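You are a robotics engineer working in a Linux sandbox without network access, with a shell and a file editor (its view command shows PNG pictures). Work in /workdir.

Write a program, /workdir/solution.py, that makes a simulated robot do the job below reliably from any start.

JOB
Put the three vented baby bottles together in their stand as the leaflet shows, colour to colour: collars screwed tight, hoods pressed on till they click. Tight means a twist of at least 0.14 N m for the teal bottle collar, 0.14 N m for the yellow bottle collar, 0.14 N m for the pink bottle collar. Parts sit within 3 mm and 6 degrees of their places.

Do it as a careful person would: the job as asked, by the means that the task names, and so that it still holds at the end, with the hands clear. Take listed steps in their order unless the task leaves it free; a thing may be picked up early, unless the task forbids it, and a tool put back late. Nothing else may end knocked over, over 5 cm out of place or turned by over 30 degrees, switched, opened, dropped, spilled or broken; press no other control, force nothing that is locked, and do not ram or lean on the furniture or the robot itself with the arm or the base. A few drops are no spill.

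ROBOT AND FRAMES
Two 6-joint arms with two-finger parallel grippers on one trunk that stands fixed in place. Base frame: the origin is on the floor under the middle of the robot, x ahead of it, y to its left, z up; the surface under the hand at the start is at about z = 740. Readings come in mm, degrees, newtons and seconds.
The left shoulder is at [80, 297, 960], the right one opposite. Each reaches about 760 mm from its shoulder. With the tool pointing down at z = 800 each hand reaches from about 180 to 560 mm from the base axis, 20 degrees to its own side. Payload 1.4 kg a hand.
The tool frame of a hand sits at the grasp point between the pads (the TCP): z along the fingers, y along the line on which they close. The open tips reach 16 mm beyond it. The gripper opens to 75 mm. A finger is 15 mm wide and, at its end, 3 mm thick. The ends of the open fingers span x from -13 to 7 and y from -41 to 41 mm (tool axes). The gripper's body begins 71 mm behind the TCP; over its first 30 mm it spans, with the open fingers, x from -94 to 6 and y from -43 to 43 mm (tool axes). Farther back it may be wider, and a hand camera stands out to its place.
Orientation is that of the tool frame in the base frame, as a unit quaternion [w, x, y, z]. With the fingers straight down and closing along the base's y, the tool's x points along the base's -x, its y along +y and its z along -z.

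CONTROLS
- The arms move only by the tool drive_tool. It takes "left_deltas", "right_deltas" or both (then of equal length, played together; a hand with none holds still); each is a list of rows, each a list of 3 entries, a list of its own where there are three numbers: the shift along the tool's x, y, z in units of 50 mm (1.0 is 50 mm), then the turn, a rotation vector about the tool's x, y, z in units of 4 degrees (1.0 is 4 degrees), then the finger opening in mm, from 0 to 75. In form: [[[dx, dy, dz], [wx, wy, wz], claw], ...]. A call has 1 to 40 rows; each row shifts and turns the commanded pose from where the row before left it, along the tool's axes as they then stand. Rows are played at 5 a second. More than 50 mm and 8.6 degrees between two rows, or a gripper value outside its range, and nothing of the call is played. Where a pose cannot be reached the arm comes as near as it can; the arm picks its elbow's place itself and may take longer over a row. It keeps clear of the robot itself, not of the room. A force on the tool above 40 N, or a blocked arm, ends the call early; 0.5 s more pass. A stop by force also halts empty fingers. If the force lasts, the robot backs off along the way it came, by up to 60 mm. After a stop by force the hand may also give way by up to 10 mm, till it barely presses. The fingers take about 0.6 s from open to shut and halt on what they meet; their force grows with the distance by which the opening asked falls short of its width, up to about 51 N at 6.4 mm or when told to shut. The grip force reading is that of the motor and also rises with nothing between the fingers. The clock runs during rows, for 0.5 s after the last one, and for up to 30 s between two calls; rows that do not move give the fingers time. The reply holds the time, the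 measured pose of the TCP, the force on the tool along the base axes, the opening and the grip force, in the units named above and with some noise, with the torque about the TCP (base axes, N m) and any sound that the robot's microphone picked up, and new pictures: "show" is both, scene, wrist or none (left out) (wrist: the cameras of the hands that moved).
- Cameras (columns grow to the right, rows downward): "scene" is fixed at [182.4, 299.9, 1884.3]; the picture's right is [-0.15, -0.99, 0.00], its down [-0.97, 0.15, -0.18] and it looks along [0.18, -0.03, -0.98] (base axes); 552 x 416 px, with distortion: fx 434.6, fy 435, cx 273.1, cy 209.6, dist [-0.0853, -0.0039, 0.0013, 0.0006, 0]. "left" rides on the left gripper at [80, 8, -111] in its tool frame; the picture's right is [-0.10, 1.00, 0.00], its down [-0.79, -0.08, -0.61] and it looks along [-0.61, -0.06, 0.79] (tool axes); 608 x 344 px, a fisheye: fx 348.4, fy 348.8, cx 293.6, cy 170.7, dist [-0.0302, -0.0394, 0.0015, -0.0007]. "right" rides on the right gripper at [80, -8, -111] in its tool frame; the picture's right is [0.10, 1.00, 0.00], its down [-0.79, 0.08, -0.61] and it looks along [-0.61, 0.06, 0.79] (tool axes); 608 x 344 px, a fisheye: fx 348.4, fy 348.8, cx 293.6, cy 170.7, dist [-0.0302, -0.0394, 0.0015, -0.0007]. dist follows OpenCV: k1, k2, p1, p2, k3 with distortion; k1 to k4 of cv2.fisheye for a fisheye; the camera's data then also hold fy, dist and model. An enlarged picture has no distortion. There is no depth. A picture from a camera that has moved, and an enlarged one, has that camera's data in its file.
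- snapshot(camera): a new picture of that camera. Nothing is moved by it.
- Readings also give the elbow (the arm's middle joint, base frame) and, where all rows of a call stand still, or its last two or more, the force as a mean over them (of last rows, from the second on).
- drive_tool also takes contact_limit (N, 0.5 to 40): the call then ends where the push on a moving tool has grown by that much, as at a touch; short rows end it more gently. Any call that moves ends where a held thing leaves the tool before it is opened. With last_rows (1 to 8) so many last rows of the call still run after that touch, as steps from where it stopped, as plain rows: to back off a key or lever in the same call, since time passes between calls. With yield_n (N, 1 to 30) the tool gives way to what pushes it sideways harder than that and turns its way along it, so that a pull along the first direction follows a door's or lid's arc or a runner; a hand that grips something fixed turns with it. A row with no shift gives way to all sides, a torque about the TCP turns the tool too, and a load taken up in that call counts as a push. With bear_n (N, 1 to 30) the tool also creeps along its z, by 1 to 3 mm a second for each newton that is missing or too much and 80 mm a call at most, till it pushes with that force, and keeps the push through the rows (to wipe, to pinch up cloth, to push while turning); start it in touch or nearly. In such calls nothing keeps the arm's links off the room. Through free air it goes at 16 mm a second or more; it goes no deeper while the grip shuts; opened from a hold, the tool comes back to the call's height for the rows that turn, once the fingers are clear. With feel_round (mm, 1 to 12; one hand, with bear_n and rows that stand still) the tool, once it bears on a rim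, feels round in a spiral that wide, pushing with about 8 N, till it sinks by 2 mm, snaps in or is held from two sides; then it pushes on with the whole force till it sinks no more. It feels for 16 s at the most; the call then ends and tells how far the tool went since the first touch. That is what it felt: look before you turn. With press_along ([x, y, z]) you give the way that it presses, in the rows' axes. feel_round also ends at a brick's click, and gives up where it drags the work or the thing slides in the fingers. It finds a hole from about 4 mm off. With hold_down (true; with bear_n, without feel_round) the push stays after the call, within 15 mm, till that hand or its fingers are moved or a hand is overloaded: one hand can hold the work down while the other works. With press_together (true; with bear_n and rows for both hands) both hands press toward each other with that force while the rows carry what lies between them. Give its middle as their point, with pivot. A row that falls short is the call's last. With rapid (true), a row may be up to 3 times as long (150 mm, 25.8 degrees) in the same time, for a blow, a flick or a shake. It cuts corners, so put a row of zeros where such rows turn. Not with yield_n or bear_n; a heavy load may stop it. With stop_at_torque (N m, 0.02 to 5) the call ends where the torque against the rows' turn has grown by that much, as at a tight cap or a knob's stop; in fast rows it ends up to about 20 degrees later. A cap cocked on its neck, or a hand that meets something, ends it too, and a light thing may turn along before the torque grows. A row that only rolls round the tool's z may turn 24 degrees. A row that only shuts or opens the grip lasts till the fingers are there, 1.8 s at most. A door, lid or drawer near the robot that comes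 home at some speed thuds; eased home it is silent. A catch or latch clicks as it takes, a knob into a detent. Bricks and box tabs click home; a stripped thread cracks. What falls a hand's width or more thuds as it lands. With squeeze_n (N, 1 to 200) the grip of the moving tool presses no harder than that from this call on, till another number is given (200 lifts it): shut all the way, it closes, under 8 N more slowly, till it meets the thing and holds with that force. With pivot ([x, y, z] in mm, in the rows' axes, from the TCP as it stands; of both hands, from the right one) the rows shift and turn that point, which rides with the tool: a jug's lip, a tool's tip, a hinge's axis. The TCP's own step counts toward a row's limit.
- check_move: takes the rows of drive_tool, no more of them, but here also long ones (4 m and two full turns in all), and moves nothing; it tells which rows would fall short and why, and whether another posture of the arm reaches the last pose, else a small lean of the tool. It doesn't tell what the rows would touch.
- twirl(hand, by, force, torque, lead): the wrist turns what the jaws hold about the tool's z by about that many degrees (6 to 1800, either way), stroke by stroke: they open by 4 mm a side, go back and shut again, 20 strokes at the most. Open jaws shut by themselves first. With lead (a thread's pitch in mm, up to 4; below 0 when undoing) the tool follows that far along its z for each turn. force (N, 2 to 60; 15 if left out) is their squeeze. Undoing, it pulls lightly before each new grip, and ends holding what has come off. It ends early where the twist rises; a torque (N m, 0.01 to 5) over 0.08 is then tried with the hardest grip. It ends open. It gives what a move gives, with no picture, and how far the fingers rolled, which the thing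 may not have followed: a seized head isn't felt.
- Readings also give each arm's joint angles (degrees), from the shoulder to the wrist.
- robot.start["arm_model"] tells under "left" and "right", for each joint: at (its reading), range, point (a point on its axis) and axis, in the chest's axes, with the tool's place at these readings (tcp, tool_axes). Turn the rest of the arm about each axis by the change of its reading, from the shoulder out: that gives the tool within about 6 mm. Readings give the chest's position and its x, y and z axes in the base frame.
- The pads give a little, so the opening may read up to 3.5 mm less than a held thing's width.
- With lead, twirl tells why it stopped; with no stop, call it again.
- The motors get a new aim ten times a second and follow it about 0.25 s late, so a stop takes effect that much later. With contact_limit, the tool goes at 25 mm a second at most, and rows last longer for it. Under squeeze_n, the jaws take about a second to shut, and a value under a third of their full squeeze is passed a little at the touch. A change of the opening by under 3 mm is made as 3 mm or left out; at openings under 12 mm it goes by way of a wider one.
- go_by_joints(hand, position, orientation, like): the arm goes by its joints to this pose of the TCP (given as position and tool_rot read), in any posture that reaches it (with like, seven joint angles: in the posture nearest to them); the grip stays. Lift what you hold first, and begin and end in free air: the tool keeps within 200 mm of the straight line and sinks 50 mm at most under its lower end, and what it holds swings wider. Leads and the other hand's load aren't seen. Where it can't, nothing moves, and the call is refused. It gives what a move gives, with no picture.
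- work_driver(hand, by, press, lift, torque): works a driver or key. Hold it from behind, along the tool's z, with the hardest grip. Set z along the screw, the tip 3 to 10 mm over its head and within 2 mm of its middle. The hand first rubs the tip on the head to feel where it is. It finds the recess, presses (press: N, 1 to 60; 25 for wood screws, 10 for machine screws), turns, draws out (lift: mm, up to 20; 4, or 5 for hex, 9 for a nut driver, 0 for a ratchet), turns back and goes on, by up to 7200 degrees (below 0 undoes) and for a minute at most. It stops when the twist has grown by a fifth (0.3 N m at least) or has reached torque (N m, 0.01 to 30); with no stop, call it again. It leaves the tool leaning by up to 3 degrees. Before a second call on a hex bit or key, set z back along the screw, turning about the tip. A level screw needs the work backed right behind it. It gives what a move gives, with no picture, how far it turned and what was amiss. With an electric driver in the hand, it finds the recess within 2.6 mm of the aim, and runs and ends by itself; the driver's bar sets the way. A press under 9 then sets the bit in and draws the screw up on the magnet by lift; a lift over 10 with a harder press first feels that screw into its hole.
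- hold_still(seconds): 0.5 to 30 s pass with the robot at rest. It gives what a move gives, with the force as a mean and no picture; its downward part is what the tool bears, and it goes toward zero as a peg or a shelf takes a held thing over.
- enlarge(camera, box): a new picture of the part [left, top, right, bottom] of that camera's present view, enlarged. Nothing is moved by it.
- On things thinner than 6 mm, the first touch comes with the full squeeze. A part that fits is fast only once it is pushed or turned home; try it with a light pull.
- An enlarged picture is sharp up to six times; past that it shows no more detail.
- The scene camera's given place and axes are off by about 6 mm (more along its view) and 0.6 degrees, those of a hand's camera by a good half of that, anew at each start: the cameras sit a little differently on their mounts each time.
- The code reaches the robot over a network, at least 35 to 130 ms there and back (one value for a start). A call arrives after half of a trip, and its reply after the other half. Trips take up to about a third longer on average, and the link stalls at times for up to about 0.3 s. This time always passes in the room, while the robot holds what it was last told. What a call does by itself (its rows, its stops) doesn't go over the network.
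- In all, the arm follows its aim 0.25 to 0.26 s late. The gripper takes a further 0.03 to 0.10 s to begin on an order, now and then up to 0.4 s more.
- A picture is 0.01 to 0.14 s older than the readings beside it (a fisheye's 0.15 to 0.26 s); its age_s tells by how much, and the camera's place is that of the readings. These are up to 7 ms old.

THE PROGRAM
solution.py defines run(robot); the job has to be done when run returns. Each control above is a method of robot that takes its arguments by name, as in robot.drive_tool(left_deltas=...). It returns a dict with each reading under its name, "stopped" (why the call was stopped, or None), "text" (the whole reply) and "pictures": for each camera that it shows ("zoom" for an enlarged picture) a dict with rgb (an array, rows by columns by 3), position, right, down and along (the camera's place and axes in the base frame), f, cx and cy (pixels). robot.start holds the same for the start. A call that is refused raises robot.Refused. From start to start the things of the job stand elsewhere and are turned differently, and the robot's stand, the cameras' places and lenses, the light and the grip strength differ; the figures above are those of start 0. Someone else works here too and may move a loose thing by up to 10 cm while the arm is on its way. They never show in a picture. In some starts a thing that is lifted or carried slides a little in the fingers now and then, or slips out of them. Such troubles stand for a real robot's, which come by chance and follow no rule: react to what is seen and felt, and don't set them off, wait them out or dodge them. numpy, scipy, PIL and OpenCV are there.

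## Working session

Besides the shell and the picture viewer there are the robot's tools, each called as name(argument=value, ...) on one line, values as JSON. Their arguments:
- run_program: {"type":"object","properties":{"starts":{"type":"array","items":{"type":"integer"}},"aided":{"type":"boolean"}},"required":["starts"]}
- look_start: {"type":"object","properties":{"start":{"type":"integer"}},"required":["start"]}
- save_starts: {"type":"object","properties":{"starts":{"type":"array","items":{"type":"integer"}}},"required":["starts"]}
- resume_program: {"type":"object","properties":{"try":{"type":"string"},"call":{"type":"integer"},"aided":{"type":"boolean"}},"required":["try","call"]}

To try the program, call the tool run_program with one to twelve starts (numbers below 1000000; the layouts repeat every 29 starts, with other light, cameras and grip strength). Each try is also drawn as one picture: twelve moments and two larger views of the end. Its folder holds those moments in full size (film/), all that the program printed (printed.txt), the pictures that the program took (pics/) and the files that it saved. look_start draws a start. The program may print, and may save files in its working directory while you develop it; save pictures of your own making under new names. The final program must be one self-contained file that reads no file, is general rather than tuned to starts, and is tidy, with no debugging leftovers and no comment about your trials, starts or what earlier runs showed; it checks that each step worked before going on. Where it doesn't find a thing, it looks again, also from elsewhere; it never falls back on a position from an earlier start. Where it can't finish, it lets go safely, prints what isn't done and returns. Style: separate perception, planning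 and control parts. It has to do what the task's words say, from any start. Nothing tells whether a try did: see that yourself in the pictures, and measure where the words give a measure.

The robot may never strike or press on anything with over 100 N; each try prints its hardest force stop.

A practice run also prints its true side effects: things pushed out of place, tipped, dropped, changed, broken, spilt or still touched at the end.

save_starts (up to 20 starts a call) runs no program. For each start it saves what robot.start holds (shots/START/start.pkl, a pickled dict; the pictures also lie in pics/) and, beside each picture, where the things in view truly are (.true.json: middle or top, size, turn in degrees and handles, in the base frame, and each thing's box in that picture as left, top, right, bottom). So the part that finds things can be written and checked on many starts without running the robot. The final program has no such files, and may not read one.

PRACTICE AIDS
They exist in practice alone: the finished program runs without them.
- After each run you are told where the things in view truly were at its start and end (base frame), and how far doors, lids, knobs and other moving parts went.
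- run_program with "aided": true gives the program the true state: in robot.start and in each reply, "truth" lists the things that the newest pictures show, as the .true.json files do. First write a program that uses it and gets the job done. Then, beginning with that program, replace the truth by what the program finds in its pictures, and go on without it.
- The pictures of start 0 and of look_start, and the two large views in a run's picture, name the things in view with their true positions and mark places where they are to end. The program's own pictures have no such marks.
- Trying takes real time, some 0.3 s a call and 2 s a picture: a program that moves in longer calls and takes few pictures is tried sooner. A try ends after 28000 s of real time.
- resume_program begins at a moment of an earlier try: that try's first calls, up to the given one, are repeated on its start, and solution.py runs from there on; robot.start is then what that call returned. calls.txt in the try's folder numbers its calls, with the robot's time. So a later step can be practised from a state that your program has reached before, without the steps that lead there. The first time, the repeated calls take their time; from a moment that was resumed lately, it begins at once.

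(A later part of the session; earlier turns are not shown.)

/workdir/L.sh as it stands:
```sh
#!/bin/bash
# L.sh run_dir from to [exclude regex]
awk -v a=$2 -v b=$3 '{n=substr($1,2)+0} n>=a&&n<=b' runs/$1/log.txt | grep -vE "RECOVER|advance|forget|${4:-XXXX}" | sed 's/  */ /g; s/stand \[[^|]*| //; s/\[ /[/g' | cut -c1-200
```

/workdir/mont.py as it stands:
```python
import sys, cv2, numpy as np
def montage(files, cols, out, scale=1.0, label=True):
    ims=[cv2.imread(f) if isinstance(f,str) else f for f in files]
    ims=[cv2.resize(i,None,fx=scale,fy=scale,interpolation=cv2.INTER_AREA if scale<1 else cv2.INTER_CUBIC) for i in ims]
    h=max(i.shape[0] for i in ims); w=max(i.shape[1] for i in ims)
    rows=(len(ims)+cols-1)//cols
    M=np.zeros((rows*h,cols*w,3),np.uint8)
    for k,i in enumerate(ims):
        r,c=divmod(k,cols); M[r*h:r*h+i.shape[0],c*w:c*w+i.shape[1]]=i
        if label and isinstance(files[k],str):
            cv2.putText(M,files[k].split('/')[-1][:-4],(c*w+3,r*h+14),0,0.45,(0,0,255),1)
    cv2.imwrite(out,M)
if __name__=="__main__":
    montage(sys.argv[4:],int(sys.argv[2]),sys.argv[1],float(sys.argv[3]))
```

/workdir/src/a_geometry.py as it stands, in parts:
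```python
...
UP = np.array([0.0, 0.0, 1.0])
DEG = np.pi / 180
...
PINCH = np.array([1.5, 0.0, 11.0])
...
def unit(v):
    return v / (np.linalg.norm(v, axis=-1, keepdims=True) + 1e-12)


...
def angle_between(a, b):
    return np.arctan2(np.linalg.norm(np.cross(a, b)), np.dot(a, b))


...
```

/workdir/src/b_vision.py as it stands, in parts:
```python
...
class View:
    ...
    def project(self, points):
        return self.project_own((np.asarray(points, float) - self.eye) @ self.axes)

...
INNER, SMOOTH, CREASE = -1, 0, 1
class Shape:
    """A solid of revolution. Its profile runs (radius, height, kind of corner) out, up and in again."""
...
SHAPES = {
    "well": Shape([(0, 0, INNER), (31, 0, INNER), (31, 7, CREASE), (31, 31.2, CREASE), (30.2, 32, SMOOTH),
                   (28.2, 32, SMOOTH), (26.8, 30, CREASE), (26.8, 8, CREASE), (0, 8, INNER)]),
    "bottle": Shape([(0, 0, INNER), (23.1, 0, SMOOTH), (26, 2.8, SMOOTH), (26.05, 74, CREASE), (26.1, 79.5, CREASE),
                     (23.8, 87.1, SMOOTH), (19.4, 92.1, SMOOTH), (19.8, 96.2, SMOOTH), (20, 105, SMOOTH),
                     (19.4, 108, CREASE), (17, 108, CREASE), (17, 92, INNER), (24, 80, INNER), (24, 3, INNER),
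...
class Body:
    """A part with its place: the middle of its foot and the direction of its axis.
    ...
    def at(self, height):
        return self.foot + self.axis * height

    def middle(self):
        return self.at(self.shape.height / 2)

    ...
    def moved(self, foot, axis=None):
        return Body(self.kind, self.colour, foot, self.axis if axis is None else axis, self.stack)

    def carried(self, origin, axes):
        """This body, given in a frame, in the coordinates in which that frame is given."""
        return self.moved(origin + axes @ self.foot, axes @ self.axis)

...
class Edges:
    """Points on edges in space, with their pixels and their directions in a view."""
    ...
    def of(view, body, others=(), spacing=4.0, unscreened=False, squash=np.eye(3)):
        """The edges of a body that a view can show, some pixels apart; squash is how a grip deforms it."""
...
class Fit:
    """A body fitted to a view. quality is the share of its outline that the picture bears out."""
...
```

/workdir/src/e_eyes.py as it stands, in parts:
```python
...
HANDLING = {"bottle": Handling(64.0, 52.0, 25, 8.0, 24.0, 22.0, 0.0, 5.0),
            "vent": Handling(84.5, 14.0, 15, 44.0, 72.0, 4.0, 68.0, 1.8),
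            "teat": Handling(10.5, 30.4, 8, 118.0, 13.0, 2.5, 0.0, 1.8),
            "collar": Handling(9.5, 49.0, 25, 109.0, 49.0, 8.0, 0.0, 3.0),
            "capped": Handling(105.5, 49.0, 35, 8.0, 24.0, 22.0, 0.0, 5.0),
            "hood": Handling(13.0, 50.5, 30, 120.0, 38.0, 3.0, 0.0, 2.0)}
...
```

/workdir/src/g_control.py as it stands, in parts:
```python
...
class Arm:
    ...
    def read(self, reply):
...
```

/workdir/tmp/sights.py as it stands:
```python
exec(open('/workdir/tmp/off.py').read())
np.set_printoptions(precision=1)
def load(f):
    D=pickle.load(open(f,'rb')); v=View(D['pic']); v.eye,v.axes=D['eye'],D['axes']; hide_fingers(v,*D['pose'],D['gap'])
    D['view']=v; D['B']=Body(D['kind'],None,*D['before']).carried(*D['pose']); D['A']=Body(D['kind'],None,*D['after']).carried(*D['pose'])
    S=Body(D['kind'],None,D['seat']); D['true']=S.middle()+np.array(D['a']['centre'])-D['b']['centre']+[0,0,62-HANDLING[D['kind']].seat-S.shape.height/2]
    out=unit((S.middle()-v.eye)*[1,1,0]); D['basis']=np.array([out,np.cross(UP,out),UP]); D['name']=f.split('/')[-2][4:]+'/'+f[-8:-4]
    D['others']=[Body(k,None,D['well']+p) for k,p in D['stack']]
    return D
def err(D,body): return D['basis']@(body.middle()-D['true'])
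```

```bash
cd /workdir && tail -8 src/c_finding.py; ls runs | tail -12; ./L.sh 030_start0 125 200; cat crop.py; cat tmp/off.py
```

```text
        count = 40 if toppled else 6 if part.colour else 16
        found += [confirm(view, guess, known + slabs) for guess in itertools.islice(guesses, count)]
    for merit, body in sorted(found, key=lambda pair: -pair[0] - 0.1 * hangs(pair[1])):
        if merit > 0.62 and not any(clash(body, other) for other in (*parts, *known)):
            if (colour_share(view, body, [*parts, *known, *slabs], maps[material(body)]) or 0) > 0.55:
                parts[body] = merit
                blot_out(view, body, maps[material(body)])
    return parts
027_start12
027_start3
027_start6
028_start0
028_start12
029_start0
029_start12
030_start0
030_start12
031_start12
032_start0
032_start12
#126 241s settle x3 step mm [0.6 10.9 -0.2]
#128 243s sight vent lean 15 est [-0.3 -0.9 0.2] tilt [1.9 0.2] ERR [-0.1 -0. -0.2] truetilt 2 q79
#128 243s lowered True F [-0.5 0. 1.4]
#131 248s onseat vent q0.79 n78 d [0.1 -0.5 -0.9] ax [-0.6 0.4] 
#131 248s truth: bottle [451 324 802] t0 z748.0 | tube [451 324 827] t0 z784.0
#131 248s PICK Move(1 left vent@[581.5 458.7 740. ] lean22 )
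#139 262s settle x2 step mm [0.9 0. -1.6]
#141 266s gap 12.5
#142 268s INSERT left yellow well@[442.9 248.9 740. ]
#146 276s held q [69 74 78 76 75] d [-1.6 0. 2.6] ang 0.9 
#146 276s sight vent lean 21 est [2.4 -1.1 83. ] tilt [-1.1 -0.1] ERR [2.5 0.9 -1.5] truetilt 0 q78
#148 280s sight vent lean 21 est [1.1 -0.8 11. ] tilt [-0.4 0.1] ERR [3.1 0.5 -1.5] truetilt 1 q83
#152 290s settle x4 step mm [-0.5 7.9 -0.2]
#153 290s sight vent lean 21 est [2.2 0.8 11.3] tilt [-1. 0.1] ERR [3.8 -0. -2.2] truetilt 1 q84
#156 297s settle x3 step mm [0.2 7.5 -0.1]
#158 299s sight vent lean 21 est [-0.5 -0.4 1.9] tilt [1.2 -0.3] ERR [3. 0.4 -2.6] truetilt 3 q76
#158 299s lowered False F [-2.1 0.5 2. ]
#160 302s sight vent lean 21 est [-1. -0.3 13.1] tilt [0.4 0.2] ERR [3.7 0.4 -2.4] truetilt 2 q83
#164 312s settle x4 step mm [0.2 10.2 -0.3]
#165 312s sight vent lean 22 est [2.1 -0.1 14.3] tilt [-0.2 0.1] ERR [3.2 0. -2.2] truetilt 1 q85
#167 314s held q [73 78 73 58 77] d [-0.3 0.1 0.3] ang 0.4 
#167 314s sight vent lean 21 est [-0.7 -0.2 1.7] tilt [1.5 -0.2] ERR [4.6 0.8 -2.8] truetilt 3 q79
#167 314s lowered True F [-1.8 0.9 2.2]
#170 319s onseat vent q0.77 n73 d [-0.1 -0. -0.2] ax [5.5 -0.5] 
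#170 319s note vent@[435.6 249.6 785.4] ax[5.5 -0.5 57. ] (3,)
#170 319s truth: bottle [445 245 802] t0 z748.0 | tube [436 246 831] t13 z784.0
#170 319s >>> Trying again: the vent doesn't sit right.
#172 322s PICK Move(0 left vent@[435.6 249.6 785.4] ax[5.5 -0.5 57. ] lean22 )
#179 334s settle x1 step mm [1.6 1. -0.4]
#181 337s gap 12.5
#182 340s INSERT left yellow well@[443. 249.3 740. ]
#186 347s held q [83] d [3.6 -0. -1.3] ang 4.3 
#186 347s sight vent lean 26 est [-2.5 -0.4 84.4] tilt [4.4 0.4] ERR [1.7 -0.6 -1.1] truetilt 6 q83
#188 351s held q [83] d [1.1 -0. -1.4] ang 1.1 
#188 351s sight vent lean 28 est [-0.2 -2.2 13.7] tilt [1. -0.1] ERR [0.1 0. -0.8] truetilt 2 q83
#191 358s settle x3 step mm [-0.3 11.3 -0.3]
#192 358s sight vent lean 28 est [2.1 1.3 14.7] tilt [0.5 -0.1] ERR [0.1 -0. 0.2] truetilt 1 q81
#194 364s settle x2 step mm [0.7 11.3 0.1]
#196 366s sight vent lean 27 est [-0.5 -0.9 0.5] tilt [2. -0.3] ERR [-0.3 -0.6 0. ] truetilt 3 q80
#196 366s lowered True F [-1.9 1.5 2.4]
#199 370s onseat vent q0.86 n71 d [-0.1 -0.3 -0.9] ax [-0.3 0.1] 
#199 370s truth: bottle [444 245 802] t0 z748.0 | tube [444 245 827] t0 z784.0
#199 370s PICK Move(3 left vent@[626.8 659.4 740.1] lean49 )
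import sys,cv2,numpy as np,json,glob,os
# crop.py out cols scale x0 y0 x1 y1 files  (a bare number N = raw picture of call N via sNNNN.pkl)
out,cols,sc=sys.argv[1],int(sys.argv[2]),float(sys.argv[3]); x0,y0,x1,y1=map(int,sys.argv[4:8]); ims=[]
for f in sys.argv[8:]:
    if f.endswith('.pkl'):
        import pickle; im=pickle.load(open(f,'rb'))['pic']['rgb'][...,::-1]
    else: im=cv2.imread(f)
    im=cv2.resize(im[y0:y1,x0:x1],None,fx=sc,fy=sc,interpolation=cv2.INTER_CUBIC); cv2.putText(im,os.path.basename(f)[:-4],(3,12),0,.45,(0,0,255),1); ims.append(im)
while len(ims)%cols: ims.append(ims[0]*0)
cv2.imwrite(out,np.vstack([np.hstack(ims[i:i+cols]) for i in range(0,len(ims),cols)]))
import sys,glob,pickle,time; sys.path.insert(0,'/workdir')
from mont import montage
for f in sorted(glob.glob('/workdir/src/[a-g]_*.py')):
    if 'd_control' not in f: exec(compile(open(f).read(),f,'exec'))
exec(open('/workdir/exp/dev.py').read())
SURV={int(f.split('start')[1].split('/')[0]):f for f in sorted(glob.glob('/workdir/runs/02[34]_start*/survey.pkl'))}
def survey(i): return pickle.load(open(SURV[i],'rb'))
def draw(view,bodies,scale=1.0):
    overlay(view,bodies,'/workdir/tmp/_o.png',scale); return cv2.imread('/workdir/tmp/_o.png')
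def tbodies(D):
    T=list(D['truth'].values()); B=truth_bodies([t for t in T if t['tilt']<3]); return B
```

```bash
cd /workdir && cat > tmp/t11.py <<'EOF'
exec(open('/workdir/tmp/sights.py').read())
ims=[]
for f in ['030_start0/s0128','030_start0/s0148','030_start0/s0153','030_start0/s0192']:
    D=load('/workdir/runs/'+f+'.pkl'); v=D['view']
    F=Fit(v,D['A'],D['others'],(1,1,2),4*DEG,pivot=84)
    T=D['A'].moved(D['A'].foot-(D['A'].middle()-D['true']))
    print(f,F.quality,F.count,err(D,F.body),np.sqrt(np.diag(D['basis']@np.linalg.inv(F.information)[:3,:3]@D['basis'].T)))
    c=v.project(D['A'].at(70)).astype(int); s=5
    x0,y0=max(c[0]-75,0),max(min(c[1]-65,344-140),0)
    im=cv2.resize(v.rgb[y0:y0+140,x0:x0+150,::-1],None,fx=s,fy=s,interpolation=cv2.INTER_CUBIC)
    for b,col in ((F.body,(0,0,255)),(T,(0,255,0))):
        for u in Edges.of(v,b,D['others'],2).pixels: cv2.circle(im,tuple(np.round(((u-[x0,y0]+.5)*s-.5)).astype(int)),1,col,-1)
    ims.append(im)
cv2.imwrite('/workdir/tmp/o.png',np.vstack([np.hstack(ims[:2]),np.hstack(ims[2:])]))
EOF
python3 tmp/t11.py
```

```text
030_start0/s0128 0.7924528121948242 53 [ 0.3  0.  -0.5] [1.  0.3 0.9]
030_start0/s0148 0.8356645107269287 83 [ 3.4  0.4 -1.7] [1.  0.2 0.7]
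030_start0/s0153 0.8414633870124817 82 [ 4.   0.  -2.3] [1.  0.2 0.7]
030_start0/s0192 0.8143832087516785 96 [-0.  -0.   0.3] [0.8 0.2 0.5]
```

View /workdir/tmp/o.png

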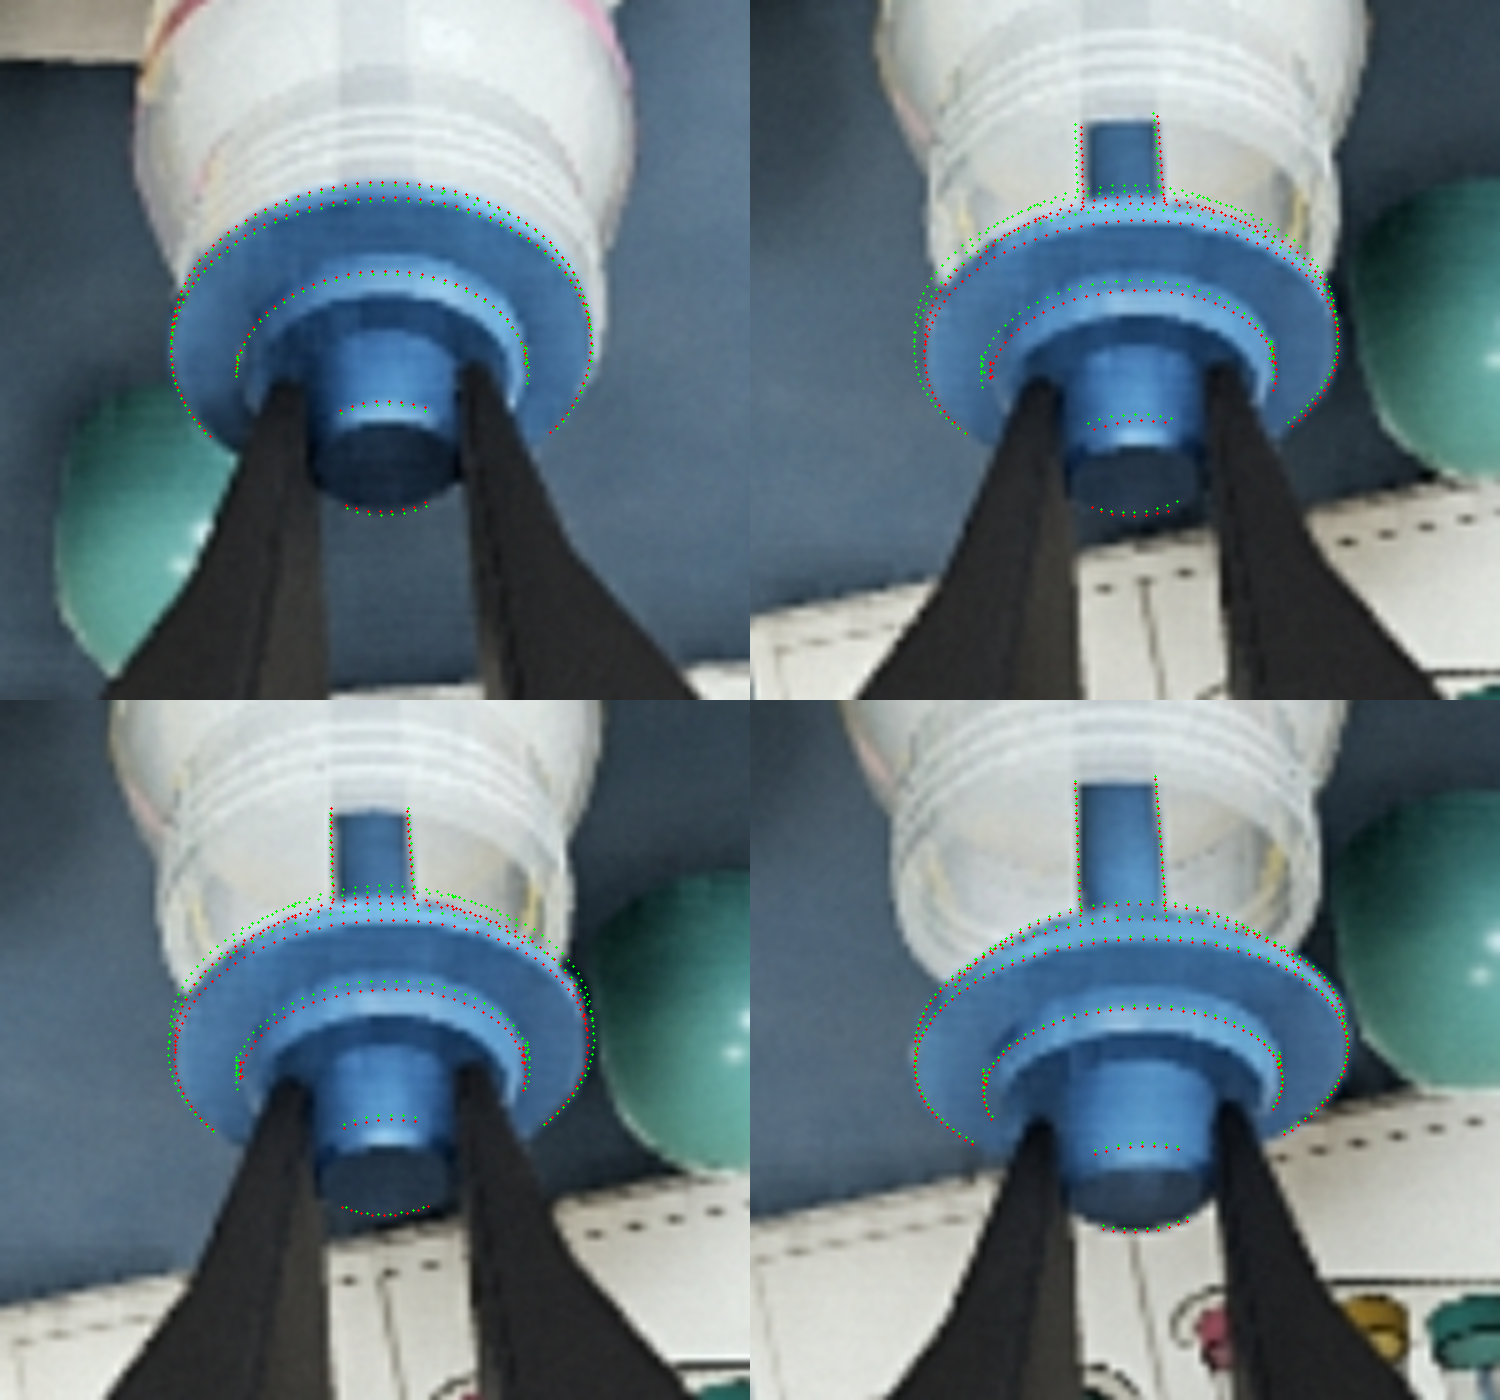

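```bash
cd /workdir && cat > tmp/t11.py <<'EOF'
exec(open('/workdir/tmp/sights.py').read())
ims=[]
for f in ['030_start0/s0128','030_start0/s0148','030_start0/s0153','030_start0/s0192']:
    D=load('/workdir/runs/'+f+'.pkl'); v=D['view']
    print(f,'well',D['well'],'seat',D['seat'],'truth',D['b']['centre'],D['a']['centre'],'est',D['A'].middle(), 'eye',v.eye)
    bottle=D['others'][0]
    F=Fit(v,bottle,[D['A']],(3,3,2))
    print('   bottle fit',F.quality,F.count,D['basis']@(F.body.foot-bottle.foot))
    c=v.project(D['A'].at(70)).astype(int); s=3
    x0,y0=max(c[0]-125,0),0
    im=cv2.resize(v.rgb[y0:y0+230,x0:x0+250,::-1],None,fx=s,fy=s,interpolation=cv2.INTER_CUBIC)
    for b,col in ((bottle,(0,0,255)),(F.body,(0,255,0))):
        for u in Edges.of(v,b,[D['A']],2).pixels: cv2.circle(im,tuple(np.round(((u-[x0,y0]+.5)*s-.5)).astype(int)),1,col,-1)
    ims.append(im)
cv2.imwrite('/workdir/tmp/o.png',np.vstack([np.hstack(ims[:2]),np.hstack(ims[2:])]))
EOF
python3 tmp/t11.py
```

```text
030_start0/s0128 well [450.2 328.6 739.9] seat [449.6 328.  784.8] truth [451.0, 324.0, 802.0] [450.0, 323.0, 828.0] est [448.5 327.  828.6] eye [341.3 323.9 973.2]
   bottle fit 0.8558380007743835 125 [-0.5 -0.5  0.8]
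030_start0/s0148 well [442.9 248.9 740. ] seat [442.4 248.6 784.8] truth [445.0, 245.0, 802.0] [443.0, 244.0, 840.0] est [443.5 247.6 839.3] eye [318.9 268.8 967.5]
   bottle fit 0.8125342130661011 116 [-0.4 -0.3  0.8]
030_start0/s0153 well [442.8 248.9 740. ] seat [442.4 248.5 784.8] truth [445.0, 245.0, 802.0] [444.0, 246.0, 841.0] est [445.1 248.8 839.6] eye [319.3 269.6 967.6]
   bottle fit 0.8107554912567139 113 [-0.4 -0.5  0.8]
030_start0/s0192 well [442.8 249.3 740. ] seat [442.2 248.9 784.8] truth [444.0, 245.0, 802.0] [446.0, 246.0, 842.0] est [444.3 249.8 843.1] eye [317.9 270.6 957.3]
   bottle fit 0.7739225029945374 109 [-0.5 -0.5  0.9]
```

View /workdir/tmp/o.png

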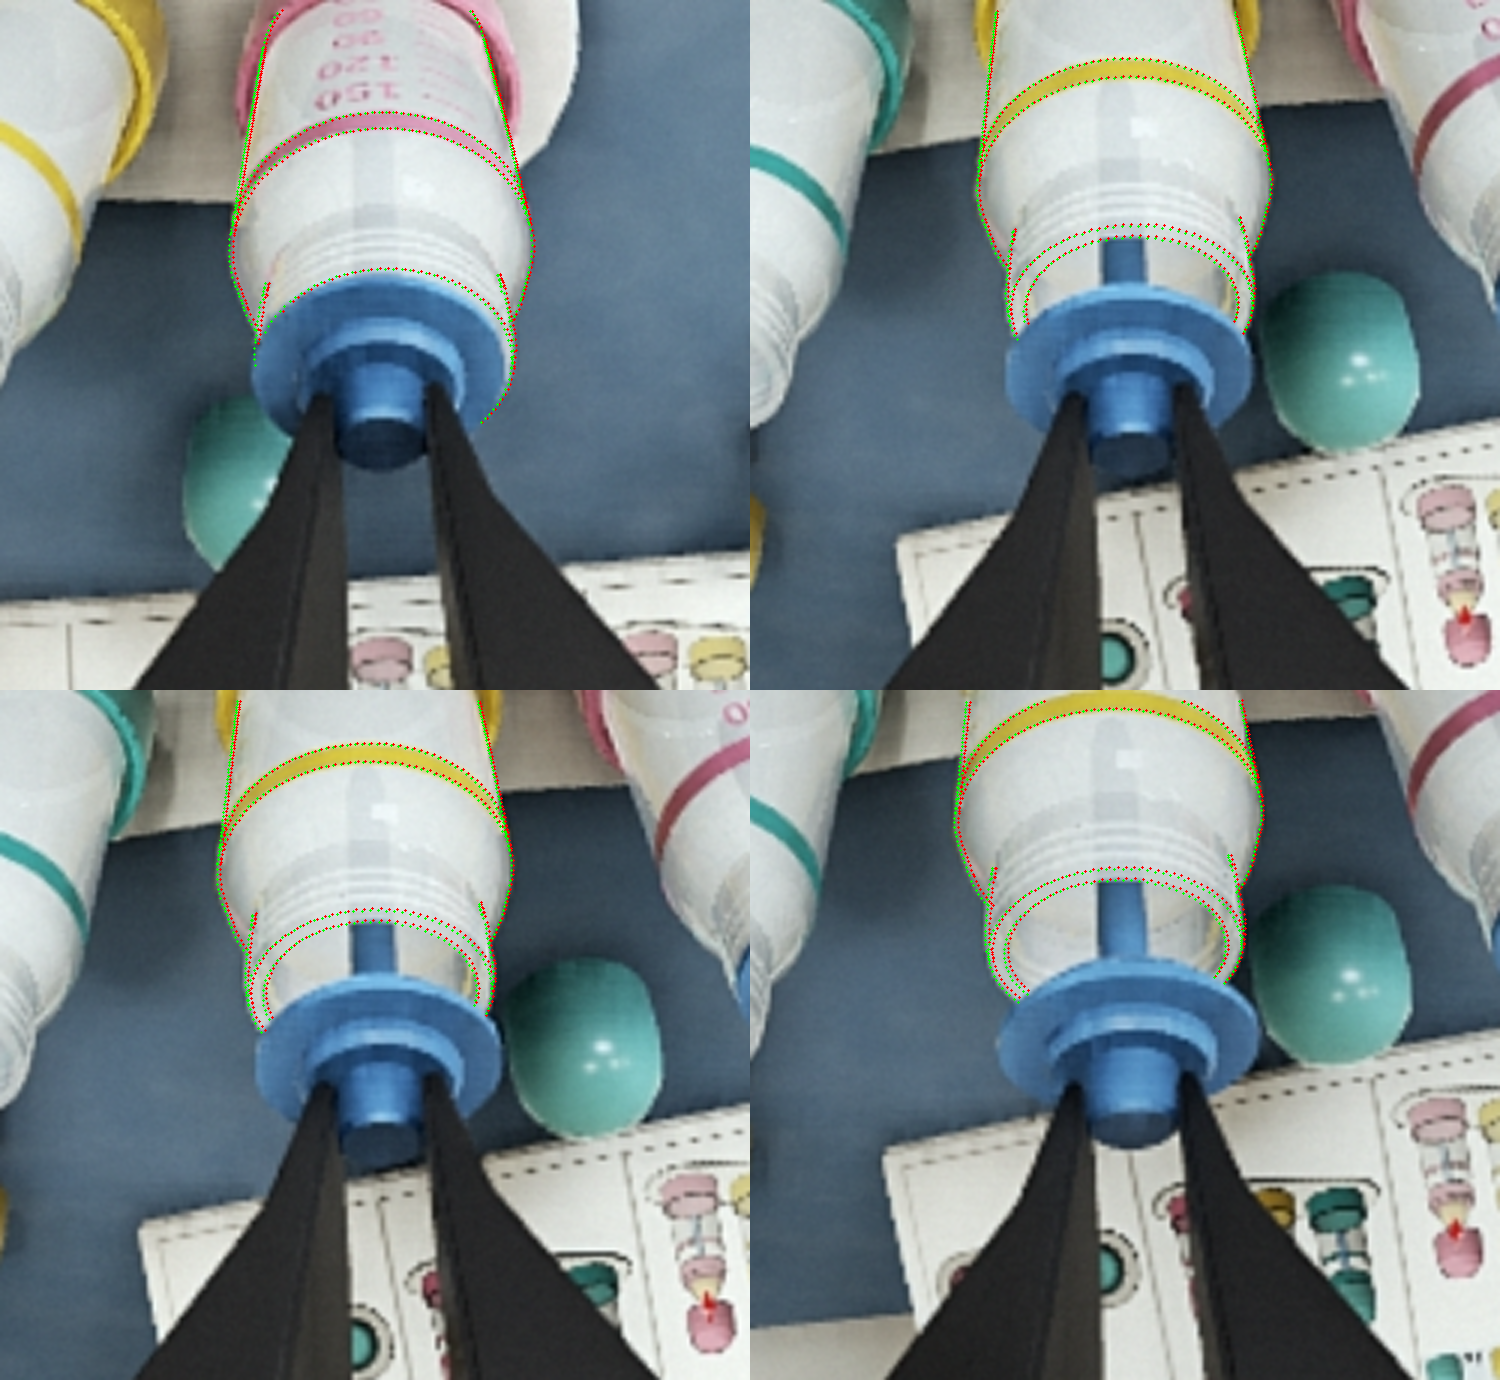

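```bash
cd /workdir && cat > tmp/t12.py <<'EOF'
exec(open('/workdir/tmp/sights.py').read())
import sys
FILES=sorted(glob.glob('/workdir/runs/0[23]*_start*/s0*.pkl'))
def sightings(kind):
    out=[]
    for f in FILES:
        D=pickle.load(open(f,'rb'))
        if D['kind']==kind: out.append(load(f))
    return out
def trial(DS,profile,name,show=False,**kw):
    kind=DS[0]['kind']
    if profile: SHAPES[kind]=Shape(profile)
    R=[]
    for D in DS:
        g=Body(kind,None,D['A'].foot,D['A'].axis); y=D['pose'][1][:,1]
        give=max(1-D['gap']/30.4,0)*(kind=='teat')
        for _ in range(2):
            F=Fit(D['view'],g,D['others'],(2,2,2),4*DEG,pivot=HANDLING[kind].grip,squash=np.eye(3)-give*np.outer(y,y),**kw); g=F.body
        ray=D['basis']@unit(g.middle()-D['view'].eye); e=err(D,g)
        R.append((e@ray,e[0],e[1],e[2],F.quality*100,angle_between(g.axis,UP)/DEG-D['a']['tilt']))
        if show: print(D['name'],np.array(R[-1]),'lean %.0f'%(np.arccos(-D['before'][1][2])/DEG),'h %.0f'%(g.foot[2]-D['seat'][2]))
    R=np.array(R); print(name,len(R),'mean',R.mean(0),'std',R.std(0),'max',np.abs(R[:,1]).max().round(1))
if __name__=='__main__':
    DS=sightings('vent'); I,S,C=INNER,SMOOTH,CREASE
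    trial(DS,None,'old')
    low=[(0,0,I),(3.9,0,S),(4,67,C),(14.6,67,S),(16.4,69,S),(16.4,72,C),(19,72,S),(19,74,C)]
    trial(DS,low+[(13,74,C),(13,76.5,C),(12,77.5,C),(7,77.5,C),(7,85.9,C),(6,87,C),(0,87,I)],'all creases',True)
    trial(DS,low+[(13,74,C),(13,76.5,S),(12,77.5,C),(7,77.5,S),(7,85.9,S),(6,87,C),(0,87,I)],'strong')
    trial(DS,low+[(13,74,S),(13,76.5,S),(12,77.5,S),(7,77.5,S),(7,85.9,S),(6,87,S),(0,87,I)],'none')
EOF
python3 tmp/t12.py
```

```text
old 79 mean [ 0.8  0.6 -0.  -0.5 86.3  0.1] std [1.5 1.4 0.4 0.9 5.  0.8] max 5.4
start0/0117 [ 0.9  0.2 -0.4 -1.  70.4  0.9] lean 15 h 89
start0/0119 [-0.5 -0.6  0.1  0.1 80.3  0.7] lean 15 h 15
start0/0123 [-0.6 -0.5  0.2  0.3 87.2 -0.8] lean 15 h 15
start0/0128 [ 1.1  0.9  0.6 -0.7 85.8 -0.2] lean 15 h -0
start0/0150 [ 1.6  1.6 -0.9 -0.5 80.8 -0.9] lean 23 h 88
start0/0152 [-0.6 -0.2 -0.4  0.6 88.8  0.2] lean 25 h 15
start0/0161 [-1.  -1.1 -0.   0.3 88.5  0.3] lean 26 h 17
start0/0166 [ 0.8  0.3  0.7 -0.9 93.   0.8] lean 27 h -0
start0/0186 [ 1.   1.1  0.2  0.2 90.7 -0.1] lean 50 h 86
start0/0188 [ 0.7  0.6  0.3 -0.4 88.1  0.1] lean 50 h 13
start0/0196 [ 0.2  0.3 -0.4  0.2 89.6  0.7] lean 50 h 16
start0/0198 [-0.5 -1.  -0.5 -1.  74.3  0. ] lean 50 h -0
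start12/0117 [ 2.1  1.9 -0.1 -1.2 88.8  0.6] lean 15 h 83
start12/0119 [-0.9 -0.4 -0.2  0.8 90.5  0.5] lean 13 h 13
start12/0124 [-0.8 -0.2 -0.1  0.9 90.   0.8] lean 14 h 13
start12/0128 [ 0.5  0.7 -0.  -0.1 91.5  0.7] lean 14 h -1
start12/0145 [ 0.9  0.7 -0.4 -0.6 89.   1.2] lean 15 h 87
start12/0147 [-1.3 -1.2 -0.7  0.7 83.7  0.5] lean 14 h 14
start12/0153 [-1.3 -0.8 -0.2  1.  83.5 -0. ] lean 14 h 15
start12/0157 [ 2.1  1.5 -0.2 -1.5 89.8  1.1] lean 15 h -1
start12/0173 [-1.3 -1.   0.9  0.9 84.2  0.9] lean 22 h 83
start12/0175 [-0.8 -0.8  0.3  0.3 85.6 -0.5] lean 21 h 12
start12/0177 [-0.9 -0.9  0.2  0.3 88.9 -0.4] lean 22 h 12
start12/0181 [ 1.3  0.6  0.5 -1.2 89.3  0.5] lean 22 h -1
start0/0117 [ 1.4  0.8 -0.6 -1.1 83.   0.9] lean 15 h 87
start0/0119 [-1.3 -1.2 -0.5  0.7 85.1  0.6] lean 14 h 14
start0/0123 [-0.8 -1.2 -0.   0.  85.6  0.9] lean 15 h 15
start0/0128 [ 0.8  0.6  0.2 -0.5 85.4 -0.6] lean 15 h 0
start0/0146 [ 5.1  4.3  0.9 -2.9 74.9  1.2] lean 22 h 82
start0/0148 [ 3.1  2.9  0.5 -1.5 81.8 -0.9] lean 21 h 11
start0/0153 [ 4.   3.5  0.  -2.2 83.7 -0.5] lean 21 h 11
start0/0158 [ 3.5  2.5  0.4 -2.5 72.7 -1.2] lean 21 h 2
start0/0160 [ 3.8  3.2  0.4 -2.2 84.9 -1.1] lean 21 h 13
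start0/0165 [ 3.3  2.7  0.  -1.9 83.  -0.8] lean 21 h 15
start0/0167 [ 5.   4.4  0.8 -2.7 73.2 -1.1] lean 22 h 2
start0/0186 [ 1.   0.8 -0.6 -0.6 78.8 -0.8] lean 22 h 85
start0/0188 [-0.9 -1.3  0.  -0.1 82.4 -0.2] lean 26 h 14
start0/0192 [-0.8 -0.6 -0.   0.6 81.6 -0. ] lean 28 h 15
start0/0196 [-0.7 -0.7 -0.6  0.2 78.2 -0.8] lean 28 h 1
start0/0215 [ 0.6  0.7 -0.   0.2 84.8  0.5] lean 50 h 87
start0/0217 [ 0.9  0.7 -0.5 -0.6 76.8  0.2] lean 50 h 13
start0/0223 [ 1.1  1.  -0.2 -0.4 82.4 -0.4] lean 50 h 14
start0/0225 [ 1.6  1.3 -0.5 -0.9 79.7 -0.1] lean 50 h -0
start12/0117 [ 1.3  0.7 -0.3 -1.2 84.6  0.8] lean 15 h 86
start12/0119 [-1.4 -1.3 -0.1  0.8 89.   0.7] lean 13 h 13
start12/0126 [-0.4 -0.5 -0.   0.1 87.7 -0.3] lean 14 h 14
start12/0134 [ 0.1 -0.8  0.1 -0.7 88.2 -0.2] lean 14 h -0
start12/0152 [ 1.2  1.1 -0.5 -0.7 84.9  1.4] lean 15 h 88
start12/0154 [-0.2  0.3  0.2  0.4 84.2 -0.1] lean 13 h 13
start12/0160 [-0.7  0.  -0.2  0.9 84.9  0. ] lean 13 h 13
start12/0166 [ 0.4  0.8 -0.4 -0.  87.4 -1. ] lean 14 h 0
start12/0185 [ 0.5  1.   0.2  0.2 92.2  1.2] lean 21 h 85
start12/0187 [-0.3 -0.2 -0.   0.2 92.  -0.2] lean 20 h 15
start12/0192 [-0.6 -0.3  0.2  0.6 94.5 -0.3] lean 20 h 15
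start12/0194 [ 1.2  1.2 -0.  -0.7 86.8 -0.2] lean 21 h -0
start0/0114 [ 0.4  0.6 -0.2 -0.  86.5  0.9] lean 16 h 86
start0/0116 [-1.3 -1.  -0.7  0.9 85.3  0.6] lean 14 h 12
start0/0118 [-0.3 -1.  -0.6 -0.4 81.   0.1] lean 16 h 12
start0/0120 [ 0.9  0.3  0.4 -0.9 87.8  0. ] lean 16 h -0
start0/0137 [ 1.3  0.9  0.1 -0.9 84.5  0.9] lean 22 h 85
start0/0139 [ 0.2  0.6 -0.1  0.3 83.  -0.4] lean 21 h 12
start0/0144 [ 0.3  0.1  0.7 -0.2 84.3 -0.4] lean 21 h 12
start0/0146 [-0.  -0.7 -0.2 -0.6 90.9  0.1] lean 21 h -0
start0/0170 [ 1.4  1.4 -1.  -0.4 87.8  0.5] lean 50 h 87
start0/0172 [ 1.3  1.4  0.6  0.1 80.4  0.2] lean 50 h 13
start0/0176 [ 1.4  1.6 -0.4  0.  82.5  0.6] lean 50 h 15
start0/0178 [ 0.2 -0.2 -0.8 -0.9 81.1  0.2] lean 50 h -0
start12/0117 [ 0.1 -0.4 -0.  -0.3 90.   1.4] lean 15 h 82
start12/0119 [-0.6 -1.1  0.2 -0.  87.8  0.2] lean 14 h 12
start12/0121 [-0.8 -1.3 -0.2  0.1 88.1 -0.2] lean 15 h 13
start12/0123 [ 0.9 -0.1 -0.3 -1.1 93.9  1. ] lean 15 h -1
start12/0139 [ 1.2  0.6 -0.2 -1.  86.8  0.6] lean 15 h 83
start12/0141 [-0.1 -0.2 -0.3 -0.  90.4 -0.3] lean 14 h 11
start12/0145 [-0.5 -0.6 -0.2  0.2 88.4 -0. ] lean 14 h 12
start12/0153 [ 1.2  1.2  0.  -0.6 88.   0.8] lean 15 h -0
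start12/0169 [ 0.2  0.8  1.5  0.5 90.3  0.5] lean 22 h 83
start12/0171 [ 0.2  0.3  0.3  0.1 90.3 -0.5] lean 21 h 12
start12/0175 [-0.4 -0.4  0.3  0.1 89.7 -0.7] lean 22 h 12
start12/0180 [ 0.3 -0.4 -0.  -0.7 83.4  0.5] lean 21 h -0
all creases 79 mean [ 0.5  0.4 -0.  -0.3 85.4  0.1] std [1.4 1.3 0.4 0.9 4.9 0.7] max 4.4
strong 79 mean [ 0.5  0.4 -0.  -0.3 85.4  0.2] std [1.5 1.3 0.5 0.9 4.8 0.6] max 4.5
none 79 mean [ 0.8  0.7 -0.  -0.5 86.3  0.1] std [1.6 1.4 0.4 0.9 4.9 0.8] max 5.7
```

```bash
cd /workdir && cat > tmp/t13.py <<'EOF'
exec(open('/workdir/tmp/t12.py').read().split("if __name__")[0])
prev=None; G=[]
for f in FILES:
    D=load(f)
    if prev is None or not np.allclose(D['before'][0],prev['after'][0]): G.append([])
    G[-1].append(D); prev=D
for kind in ('vent','teat','collar','hood'):
    print(kind)
    for g in G:
        if g[0]['kind']!=kind or g[0]['a']['tilt']>8: continue
        # true in-hand middle per sighting
        hov=[D for D in g if D['A'].foot[2]-D['seat'][2]>7]
        if not hov: continue
        T=np.mean([(D['true']-D['pose'][0])@D['pose'][1] for D in hov],0); D=hov[-1]; R=D['basis']@D['pose'][1]
        b=Body(kind,None,*g[0]['before']); a=Body(kind,None,*D['after'])
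        print(' ',g[0]['name'],'lean %2.0f'%(np.arccos(-b.axis[2])/DEG),'grasp err',R@(b.middle()-T),'last hover err',R@(a.middle()-T),'ang %.1f'%(angle_between(a.axis,b.axis)/DEG),len(hov))
EOF
python3 tmp/t13.py
```

```text
vent
  start0/0117 lean 15 grasp err [-0.2 -0.7  0.5] last hover err [-0.4 -0.1 -0.3] ang 0.6 3
  start0/0150 lean 23 grasp err [-7.  -1.4  0.5] last hover err [ 0.8 -0.5  0. ] ang 3.4 3
  start0/0186 lean 50 grasp err [-1.6 -0.5  0.6] last hover err [ 0.8 -0.1  0. ] ang 0.4 3
  start12/0117 lean 15 grasp err [0.  0.2 1. ] last hover err [ 0.6 -0.2 -0. ] ang 0.6 3
  start12/0145 lean 15 grasp err [-0.8 -0.4  0.4] last hover err [-0.4 -0.4  0.3] ang 0.1 3
  start12/0173 lean 22 grasp err [-1.9  1.3  1.7] last hover err [-0.5  0.5  0.4] ang 1.5 3
  start0/0117 lean 15 grasp err [ 0.1 -0.6  0.3] last hover err [-0.9 -0.4  0. ] ang 0.5 3
  start0/0146 lean 22 grasp err [-0.1  0.3  0.4] last hover err [ 3.3  0.4 -2.2] ang 0.8 5
  start0/0186 lean 22 grasp err [ 5.7  0.2 -0.5] last hover err [-0.1 -0.2 -0.1] ang 5.5 3
  start0/0215 lean 50 grasp err [-1.2 -0.6  0.3] last hover err [ 0.6 -0.3 -0.3] ang 0.1 3
  start12/0117 lean 15 grasp err [-0.9 -0.7  0.8] last hover err [-0.1 -0.2 -0.3] ang 0.8 3
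  start12/0152 lean 15 grasp err [-0.1  0.5  0.7] last hover err [ 0.5 -0.2  0.2] ang 1.2 3
  start12/0185 lean 21 grasp err [-1.5  0.4  0.9] last hover err [0.2 0.2 0.3] ang 0.7 3
  start0/0114 lean 16 grasp err [-0.5 -0.9  0.5] last hover err [-0.9 -0.5  0.3] ang 0.6 3
  start0/0137 lean 22 grasp err [-1.6 -0.2  0. ] last hover err [ 0.6  0.2 -0.2] ang 0.9 3
  start0/0170 lean 50 grasp err [-0.7 -0.5  0. ] last hover err [ 1.4 -0.3 -0.1] ang 0.3 3
  start12/0117 lean 15 grasp err [-1.4  0.   3.2] last hover err [-1.  -0.  -0.2] ang 0.1 3
  start12/0139 lean 15 grasp err [-0.8 -0.   0.9] last hover err [-0.4 -0.2 -0.3] ang 0.4 3
  start12/0169 lean 22 grasp err [-1.2  0.2  1.3] last hover err [0.7 0.7 0. ] ang 1.3 3
teat
  start0/0221 lean 12 grasp err [-0.2 -0.3 -0.2] last hover err [-1.2 -1.9  0.6] ang 4.1 5
  start0/0264 lean 15 grasp err [-0.6 -0.4 -0.7] last hover err [ 1.5  0.9 -2.1] ang 1.1 1
  start0/0299 lean 15 grasp err [ 0.6 -0.1 -0.8] last hover err [ 1.1 -0.  -0.9] ang 1.3 3
  start0/0331 lean 15 grasp err [ 1.5  0.4 -0.7] last hover err [  2.7   0.6 -10.1] ang 16.9 5
  start12/0198 lean 22 grasp err [-0.5 -0.3  0.6] last hover err [ 5.2  0.4 -5.4] ang 3.7 3
  start12/0229 lean 15 grasp err [-0.3 -0.3 -0.5] last hover err [ 0.8 -0.2 -0.8] ang 0.8 3
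  start12/0256 lean 15 grasp err [ 0.1 -0.  -0.6] last hover err [ 8.2 -0.1 -9. ] ang 8.5 5
  start12/0301 lean 15 grasp err [-1.4 -0.2  1.6] last hover err [-1.1 -0.2 -7.1] ang 21.6 3
  start12/0354 lean 15 grasp err [ 2.3 -2.9 28.3] last hover err [-8.  -3.7 10.4] ang 17.4 1
  start0/0250 lean 15 grasp err [ 0.1 -0.3  3.2] last hover err [-0.1 -0.  -0.7] ang 1.0 8
  start0/0300 lean 15 grasp err [-0.1 -0.4 -0.2] last hover err [-0.4 -0.1 -0.2] ang 1.4 5
  start0/0335 lean 15 grasp err [-1.6  0.2  0. ] last hover err [-0.2  0.5 -1.2] ang 1.5 3
  start12/0215 lean 22 grasp err [-1.3 -0.2  0.8] last hover err [-0.1 -0.2  0.1] ang 3.9 9
  start12/0280 lean 15 grasp err [-0.8 -0.2 -0.8] last hover err [ 1.4 -0.1 -2.9] ang 2.0 2
  start12/0301 lean 15 grasp err [-0.9 -0.4 -0.5] last hover err [ 0.5 -0.3 -1.9] ang 0.8 3
  start0/0195 lean 15 grasp err [ 0.4 -0.5 -0.2] last hover err [-0.  -0.4 -1. ] ang 0.8 2
  start0/0216 lean 15 grasp err [-0.8  0.3 -0.4] last hover err [-0.3  0.5 -0.8] ang 0.8 2
  start0/0238 lean 15 grasp err [-1.3  0.1  0.1] last hover err [ 0.3  0.4 -0.9] ang 2.1 3
  start12/0200 lean 22 grasp err [-0.7  0.   0.4] last hover err [ 1.4  0.1 -1.8] ang 2.2 3
  start12/0226 lean 15 grasp err [ 0.3 -0.8 -1.5] last hover err [ 1.6 -0.7 -3.4] ang 2.1 3
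  start12/0250 lean 15 grasp err [ 0.2 -0.6 -1.5] last hover err [ 1.5 -0.4 -2.6] ang 1.1 3
collar
  start0/0363 lean 22 grasp err [ 0.6 -0.3 -0.1] last hover err [-0.3 -0.1 -0.1] ang 0.6 3
  start0/0501 lean 15 grasp err [ 1.  -0.   6.5] last hover err [-0.3  0.1 -0.1] ang 3.9 3
  start0/0742 lean 17 grasp err [ 0.5 -1.1 -0.1] last hover err [-0.6 -0.8  0.4] ang 1.5 3
  start12/0335 lean 15 grasp err [-3.7 -0.5 -1.8] last hover err [-0.3 -0.3  0.7] ang 0.2 3
  start12/0479 lean 16 grasp err [-0.2  0.1 -0.3] last hover err [-0.4  0.1 -0.7] ang 0.4 3
  start0/0261 lean 22 grasp err [ 0.3 -0.3 -1. ] last hover err [-0.5 -0.2 -0.3] ang 0.5 3
  start0/0364 lean 15 grasp err [-0.1  0.   0.5] last hover err [-0.2  0.2 -0.7] ang 0.2 3
  start0/0465 lean 15 grasp err [0.5 0.4 0.2] last hover err [-0.4  0.6  0.3] ang 0.6 2
  start12/0276 lean 15 grasp err [-4.3  0.1 -2.4] last hover err [-0.6  0.4 -0.2] ang 0.2 3
  start12/0388 lean 15 grasp err [-0.4  0.2  0.2] last hover err [0.2 0.3 0.1] ang 0.2 3
  start12/0492 lean 22 grasp err [-1.3 -1.2 -0.6] last hover err [-1.2 -0.7 -0.5] ang 0.5 3
hood
  start0/0559 lean 22 grasp err [-0.2 -0.3 -0.3] last hover err [ 0.6 -0.  -1.3] ang 1.3 3
  start0/0588 lean 45 grasp err [-0.4 -0.5  0.2] last hover err [ 0.2 -0.3 -0.1] ang 0.6 3
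  start0/0617 lean 22 grasp err [ 0.8 -0.1  0. ] last hover err [ 0.3  0.  -0.2] ang 1.2 3
  start12/0605 lean 21 grasp err [-2.  -0.5 -0.1] last hover err [ 0.6 -0.4 -1.9] ang 2.5 3
  start12/0640 lean 22 grasp err [-0.7 -0.2 -0.3] last hover err [ 1.2  0.1 -2.4] ang 1.1 3
  start12/0671 lean 10 grasp err [-0.7  0.1  1.9] last hover err [ 0.2  0.6 -0.3] ang 2.0 2
  start12/0703 lean 26 grasp err [-0.4 -0.3  9.8] last hover err [-0.3 -0.3  9.7] ang 0.5 2
  start12/0808 lean 26 grasp err [-2.2 -2.1  9. ] last hover err [-2.4 -2.   9.4] ang 0.4 3
  start12/0930 lean 27 grasp err [ 1.2 -4.  25.4] last hover err [-1.1 -5.7 13.9] ang 6.3 12
  start12/0998 lean 21 grasp err [-5.2 -6.7 12.5] last hover err [-5.6 -6.8 13. ] ang 0.5 1
```

```bash
cd /workdir && ls runs/030_start0/pics | sed -n '20,50p' | tr '\n' ' '; ls runs/030_start0/ck* | tr '\n' ' '; sed -n 1,16p exp/trace.py | cut -c1-220; cat > tmp/t13b.py <<'EOF'
exec(open('/workdir/tmp/t13.py').read().split("for kind in")[0])
def steady(seen,expected,eye,height,S,sd,gate):
    ray=unit(seen.at(height)-eye); off=seen.at(height)-expected.at(height); W=1/np.array(S)**2
    t=-(off*W)@ray/((ray*W)@ray+1/sd**2); chi=((off+t*ray)**2)@W+(t/sd)**2
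    return seen.moved(seen.foot+t*ray) if chi<gate else seen
for S,sd,gate in (((.8,.8,2),1e-3,0),((.8,.8,2),1.6,8),((.8,.8,2),2.2,8),((1,1,2),1.6,8),((.8,.8,1.2),1.6,12),((.7,.7,2),2,10)):
  out=[]
  for kind in ('vent','teat','collar','hood'):
    R=[]
    for g in G:
        if g[0]['kind']!=kind or g[0]['a']['tilt']>8 or g[0]['name'] in('start12/0703','start12/0808','start12/0930','start12/0998'): continue
        if kind=='teat' and '032' not in FILES[0] and g[0].get('old'): continue
        for D in g:
            if D['A'].foot[2]-D['seat'][2]<7 or D['A'].foot[2]-D['seat'][2]>25 or D['a']['tilt']>6: continue
            anchor=Body(kind,None,*g[0]['before']); h=(PINCH-anchor.foot)@anchor.axis
            b=steady(D['A'],anchor.carried(*D['pose']),D['view'].eye,h,S,sd,gate); R.append(err(D,b))
    R=np.array(R); R=R[np.abs(R[:,2])<5]; out.append('%s n%d mean %s rms %.2f max %.1f'%(kind,len(R),R.mean(0)[[0,2]],np.sqrt((R[:,0]**2).mean()),np.abs(R[:,0]).max()))
  print(S,sd,gate,' | '.join(out))
EOF
python3 tmp/t13b.py
```

```text
012_left.png 015_left.json 015_left.png 017_left.json 017_left.png 020_left.json 020_left.png 022_left.json 022_left.png 026_right.json 026_right.png 029_right.json 029_right.png 031_right.json 031_right.png 034_right.json 034_right.png 038_left.json 038_left.png 041_left.json 041_left.png 052_left.json 052_left.png 054_left.json 054_left.png 057_left.json 057_left.png 059_left.json 059_left.png 064_left.json 064_left.png runs/030_start0/ck0028.pkl runs/030_start0/ck0054.pkl runs/030_start0/ck0078.pkl runs/030_start0/ck0103.pkl runs/030_start0/ck0131.pkl runs/030_start0/ck0172.pkl runs/030_start0/ck0199.pkl runs/030_start0/ck0228.pkl runs/030_start0/ck0236.pkl runs/030_start0/ck0287.pkl runs/030_start0/ck0322.pkl runs/030_start0/ck0346.pkl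 runs/030_start0/ck0372.pkl runs/030_start0/ck0405.pkl runs/030_start0/ck0415.pkl runs/030_start0/ck0454.pkl runs/030_start0/ck0513.pkl runs/030_start0/ck0578.pkl runs/030_start0/ck0623.pkl runs/030_start0/ck0693.pkl runs/030_start0/ck0753.pkl runs/030_start0/ck0820.pkl runs/030_start0/ck0864.pkl runs/030_start0/ck0909.pkl runs/030_start0/ck0956.pkl runs/030_start0/ck1011.pkl runs/030_start0/ck1049.pkl runs/030_start0/ck1088.pkl runs/030_start0/ck1127.pkl runs/030_start0/ck1166.pkl runs/030_start0/ck1205.pkl runs/030_start0/ck1245.pkl runs/030_start0/ck1284.pkl runs/030_start0/ck1323.pkl 

# ---- development tracing (not part of the final program)
import pickle, time, re, traceback, os
np.set_printoptions(precision=1,suppress=True,linewidth=200)
_LOG=open('log.txt','w'); _S=dict(n=0,clock=0,truth=None,depth=0,pic=0)
def log(*a): print('#%d %.0fs'%(_S['n'],_S['clock']),' '*_S['depth'],*a,file=_LOG,flush=True)
class Logged:
    def __init__(s,robot): s.r=robot; s.start=robot.start; s.Refused=robot.Refused
    def __getattr__(s,name):
        f=getattr(s.r,name)
        def g(**kw):
            r=f(**kw); _S['n']+=1; _S['clock']=r.get('clock',_S['clock'])
            if name=='snapshot': _S['picture']=r['pictures'][kw['camera']]
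            if r.get('truth') and name!='drive_tool': _S['truth']=r['truth']
            extra=[l for l in r['text'].split('\n') if l and not re.match(r'(clock|left_|right_|chest|taken|left joints|right joints|[\d.]+ times)',l)]
(0.8, 0.8, 2) 0.001 0 vent n40 mean [ 0.4 -0.1] rms 1.27 max 3.8 | teat n47 mean [ 0.4 -1.1] rms 1.16 max 4.8 | collar n21 mean [-0.1 -0. ] rms 0.35 max 0.6 | hood n11 mean [ 0.7 -1.5] rms 0.88 max 1.8
(0.8, 0.8, 2) 1.6 8 vent n40 mean [-0.2  0.2] rms 0.90 max 1.7 | teat n47 mean [-0.1 -0.7] rms 0.88 max 4.8 | collar n21 mean [ 0.  -0.2] rms 0.35 max 0.6 | hood n11 mean [-0. -1.] rms 0.55 max 0.9
(0.8, 0.8, 2) 2.2 8 vent n40 mean [-0.3  0.2] rms 0.92 max 1.7 | teat n47 mean [-0.1 -0.6] rms 0.89 max 4.8 | collar n21 mean [ 0.1 -0.2] rms 0.39 max 0.7 | hood n11 mean [-0.1 -0.9] rms 0.62 max 1.0
(1, 1, 2) 1.6 8 vent n40 mean [-0.1  0.2] rms 0.90 max 2.0 | teat n47 mean [-0.  -0.7] rms 0.89 max 4.8 | collar n21 mean [ 0.  -0.1] rms 0.32 max 0.6 | hood n11 mean [ 0.  -1.1] rms 0.50 max 0.8
(0.8, 0.8, 1.2) 1.6 12 vent n40 mean [-0.3  0.3] rms 0.93 max 2.1 | teat n47 mean [-0.2 -0.6] rms 0.93 max 4.8 | collar n21 mean [ 0.  -0.1] rms 0.34 max 0.6 | hood n11 mean [-0.1 -0.9] rms 0.56 max 0.9
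(0.7, 0.7, 2) 2 10 vent n40 mean [-0.3  0.2] rms 0.92 max 1.7 | teat n47 mean [-0.1 -0.6] rms 0.89 max 4.8 | collar n21 mean [-0.2  0. ] rms 0.90 max 2.8 | hood n11 mean [-0.1 -0.9] rms 0.62 max 1.0
```

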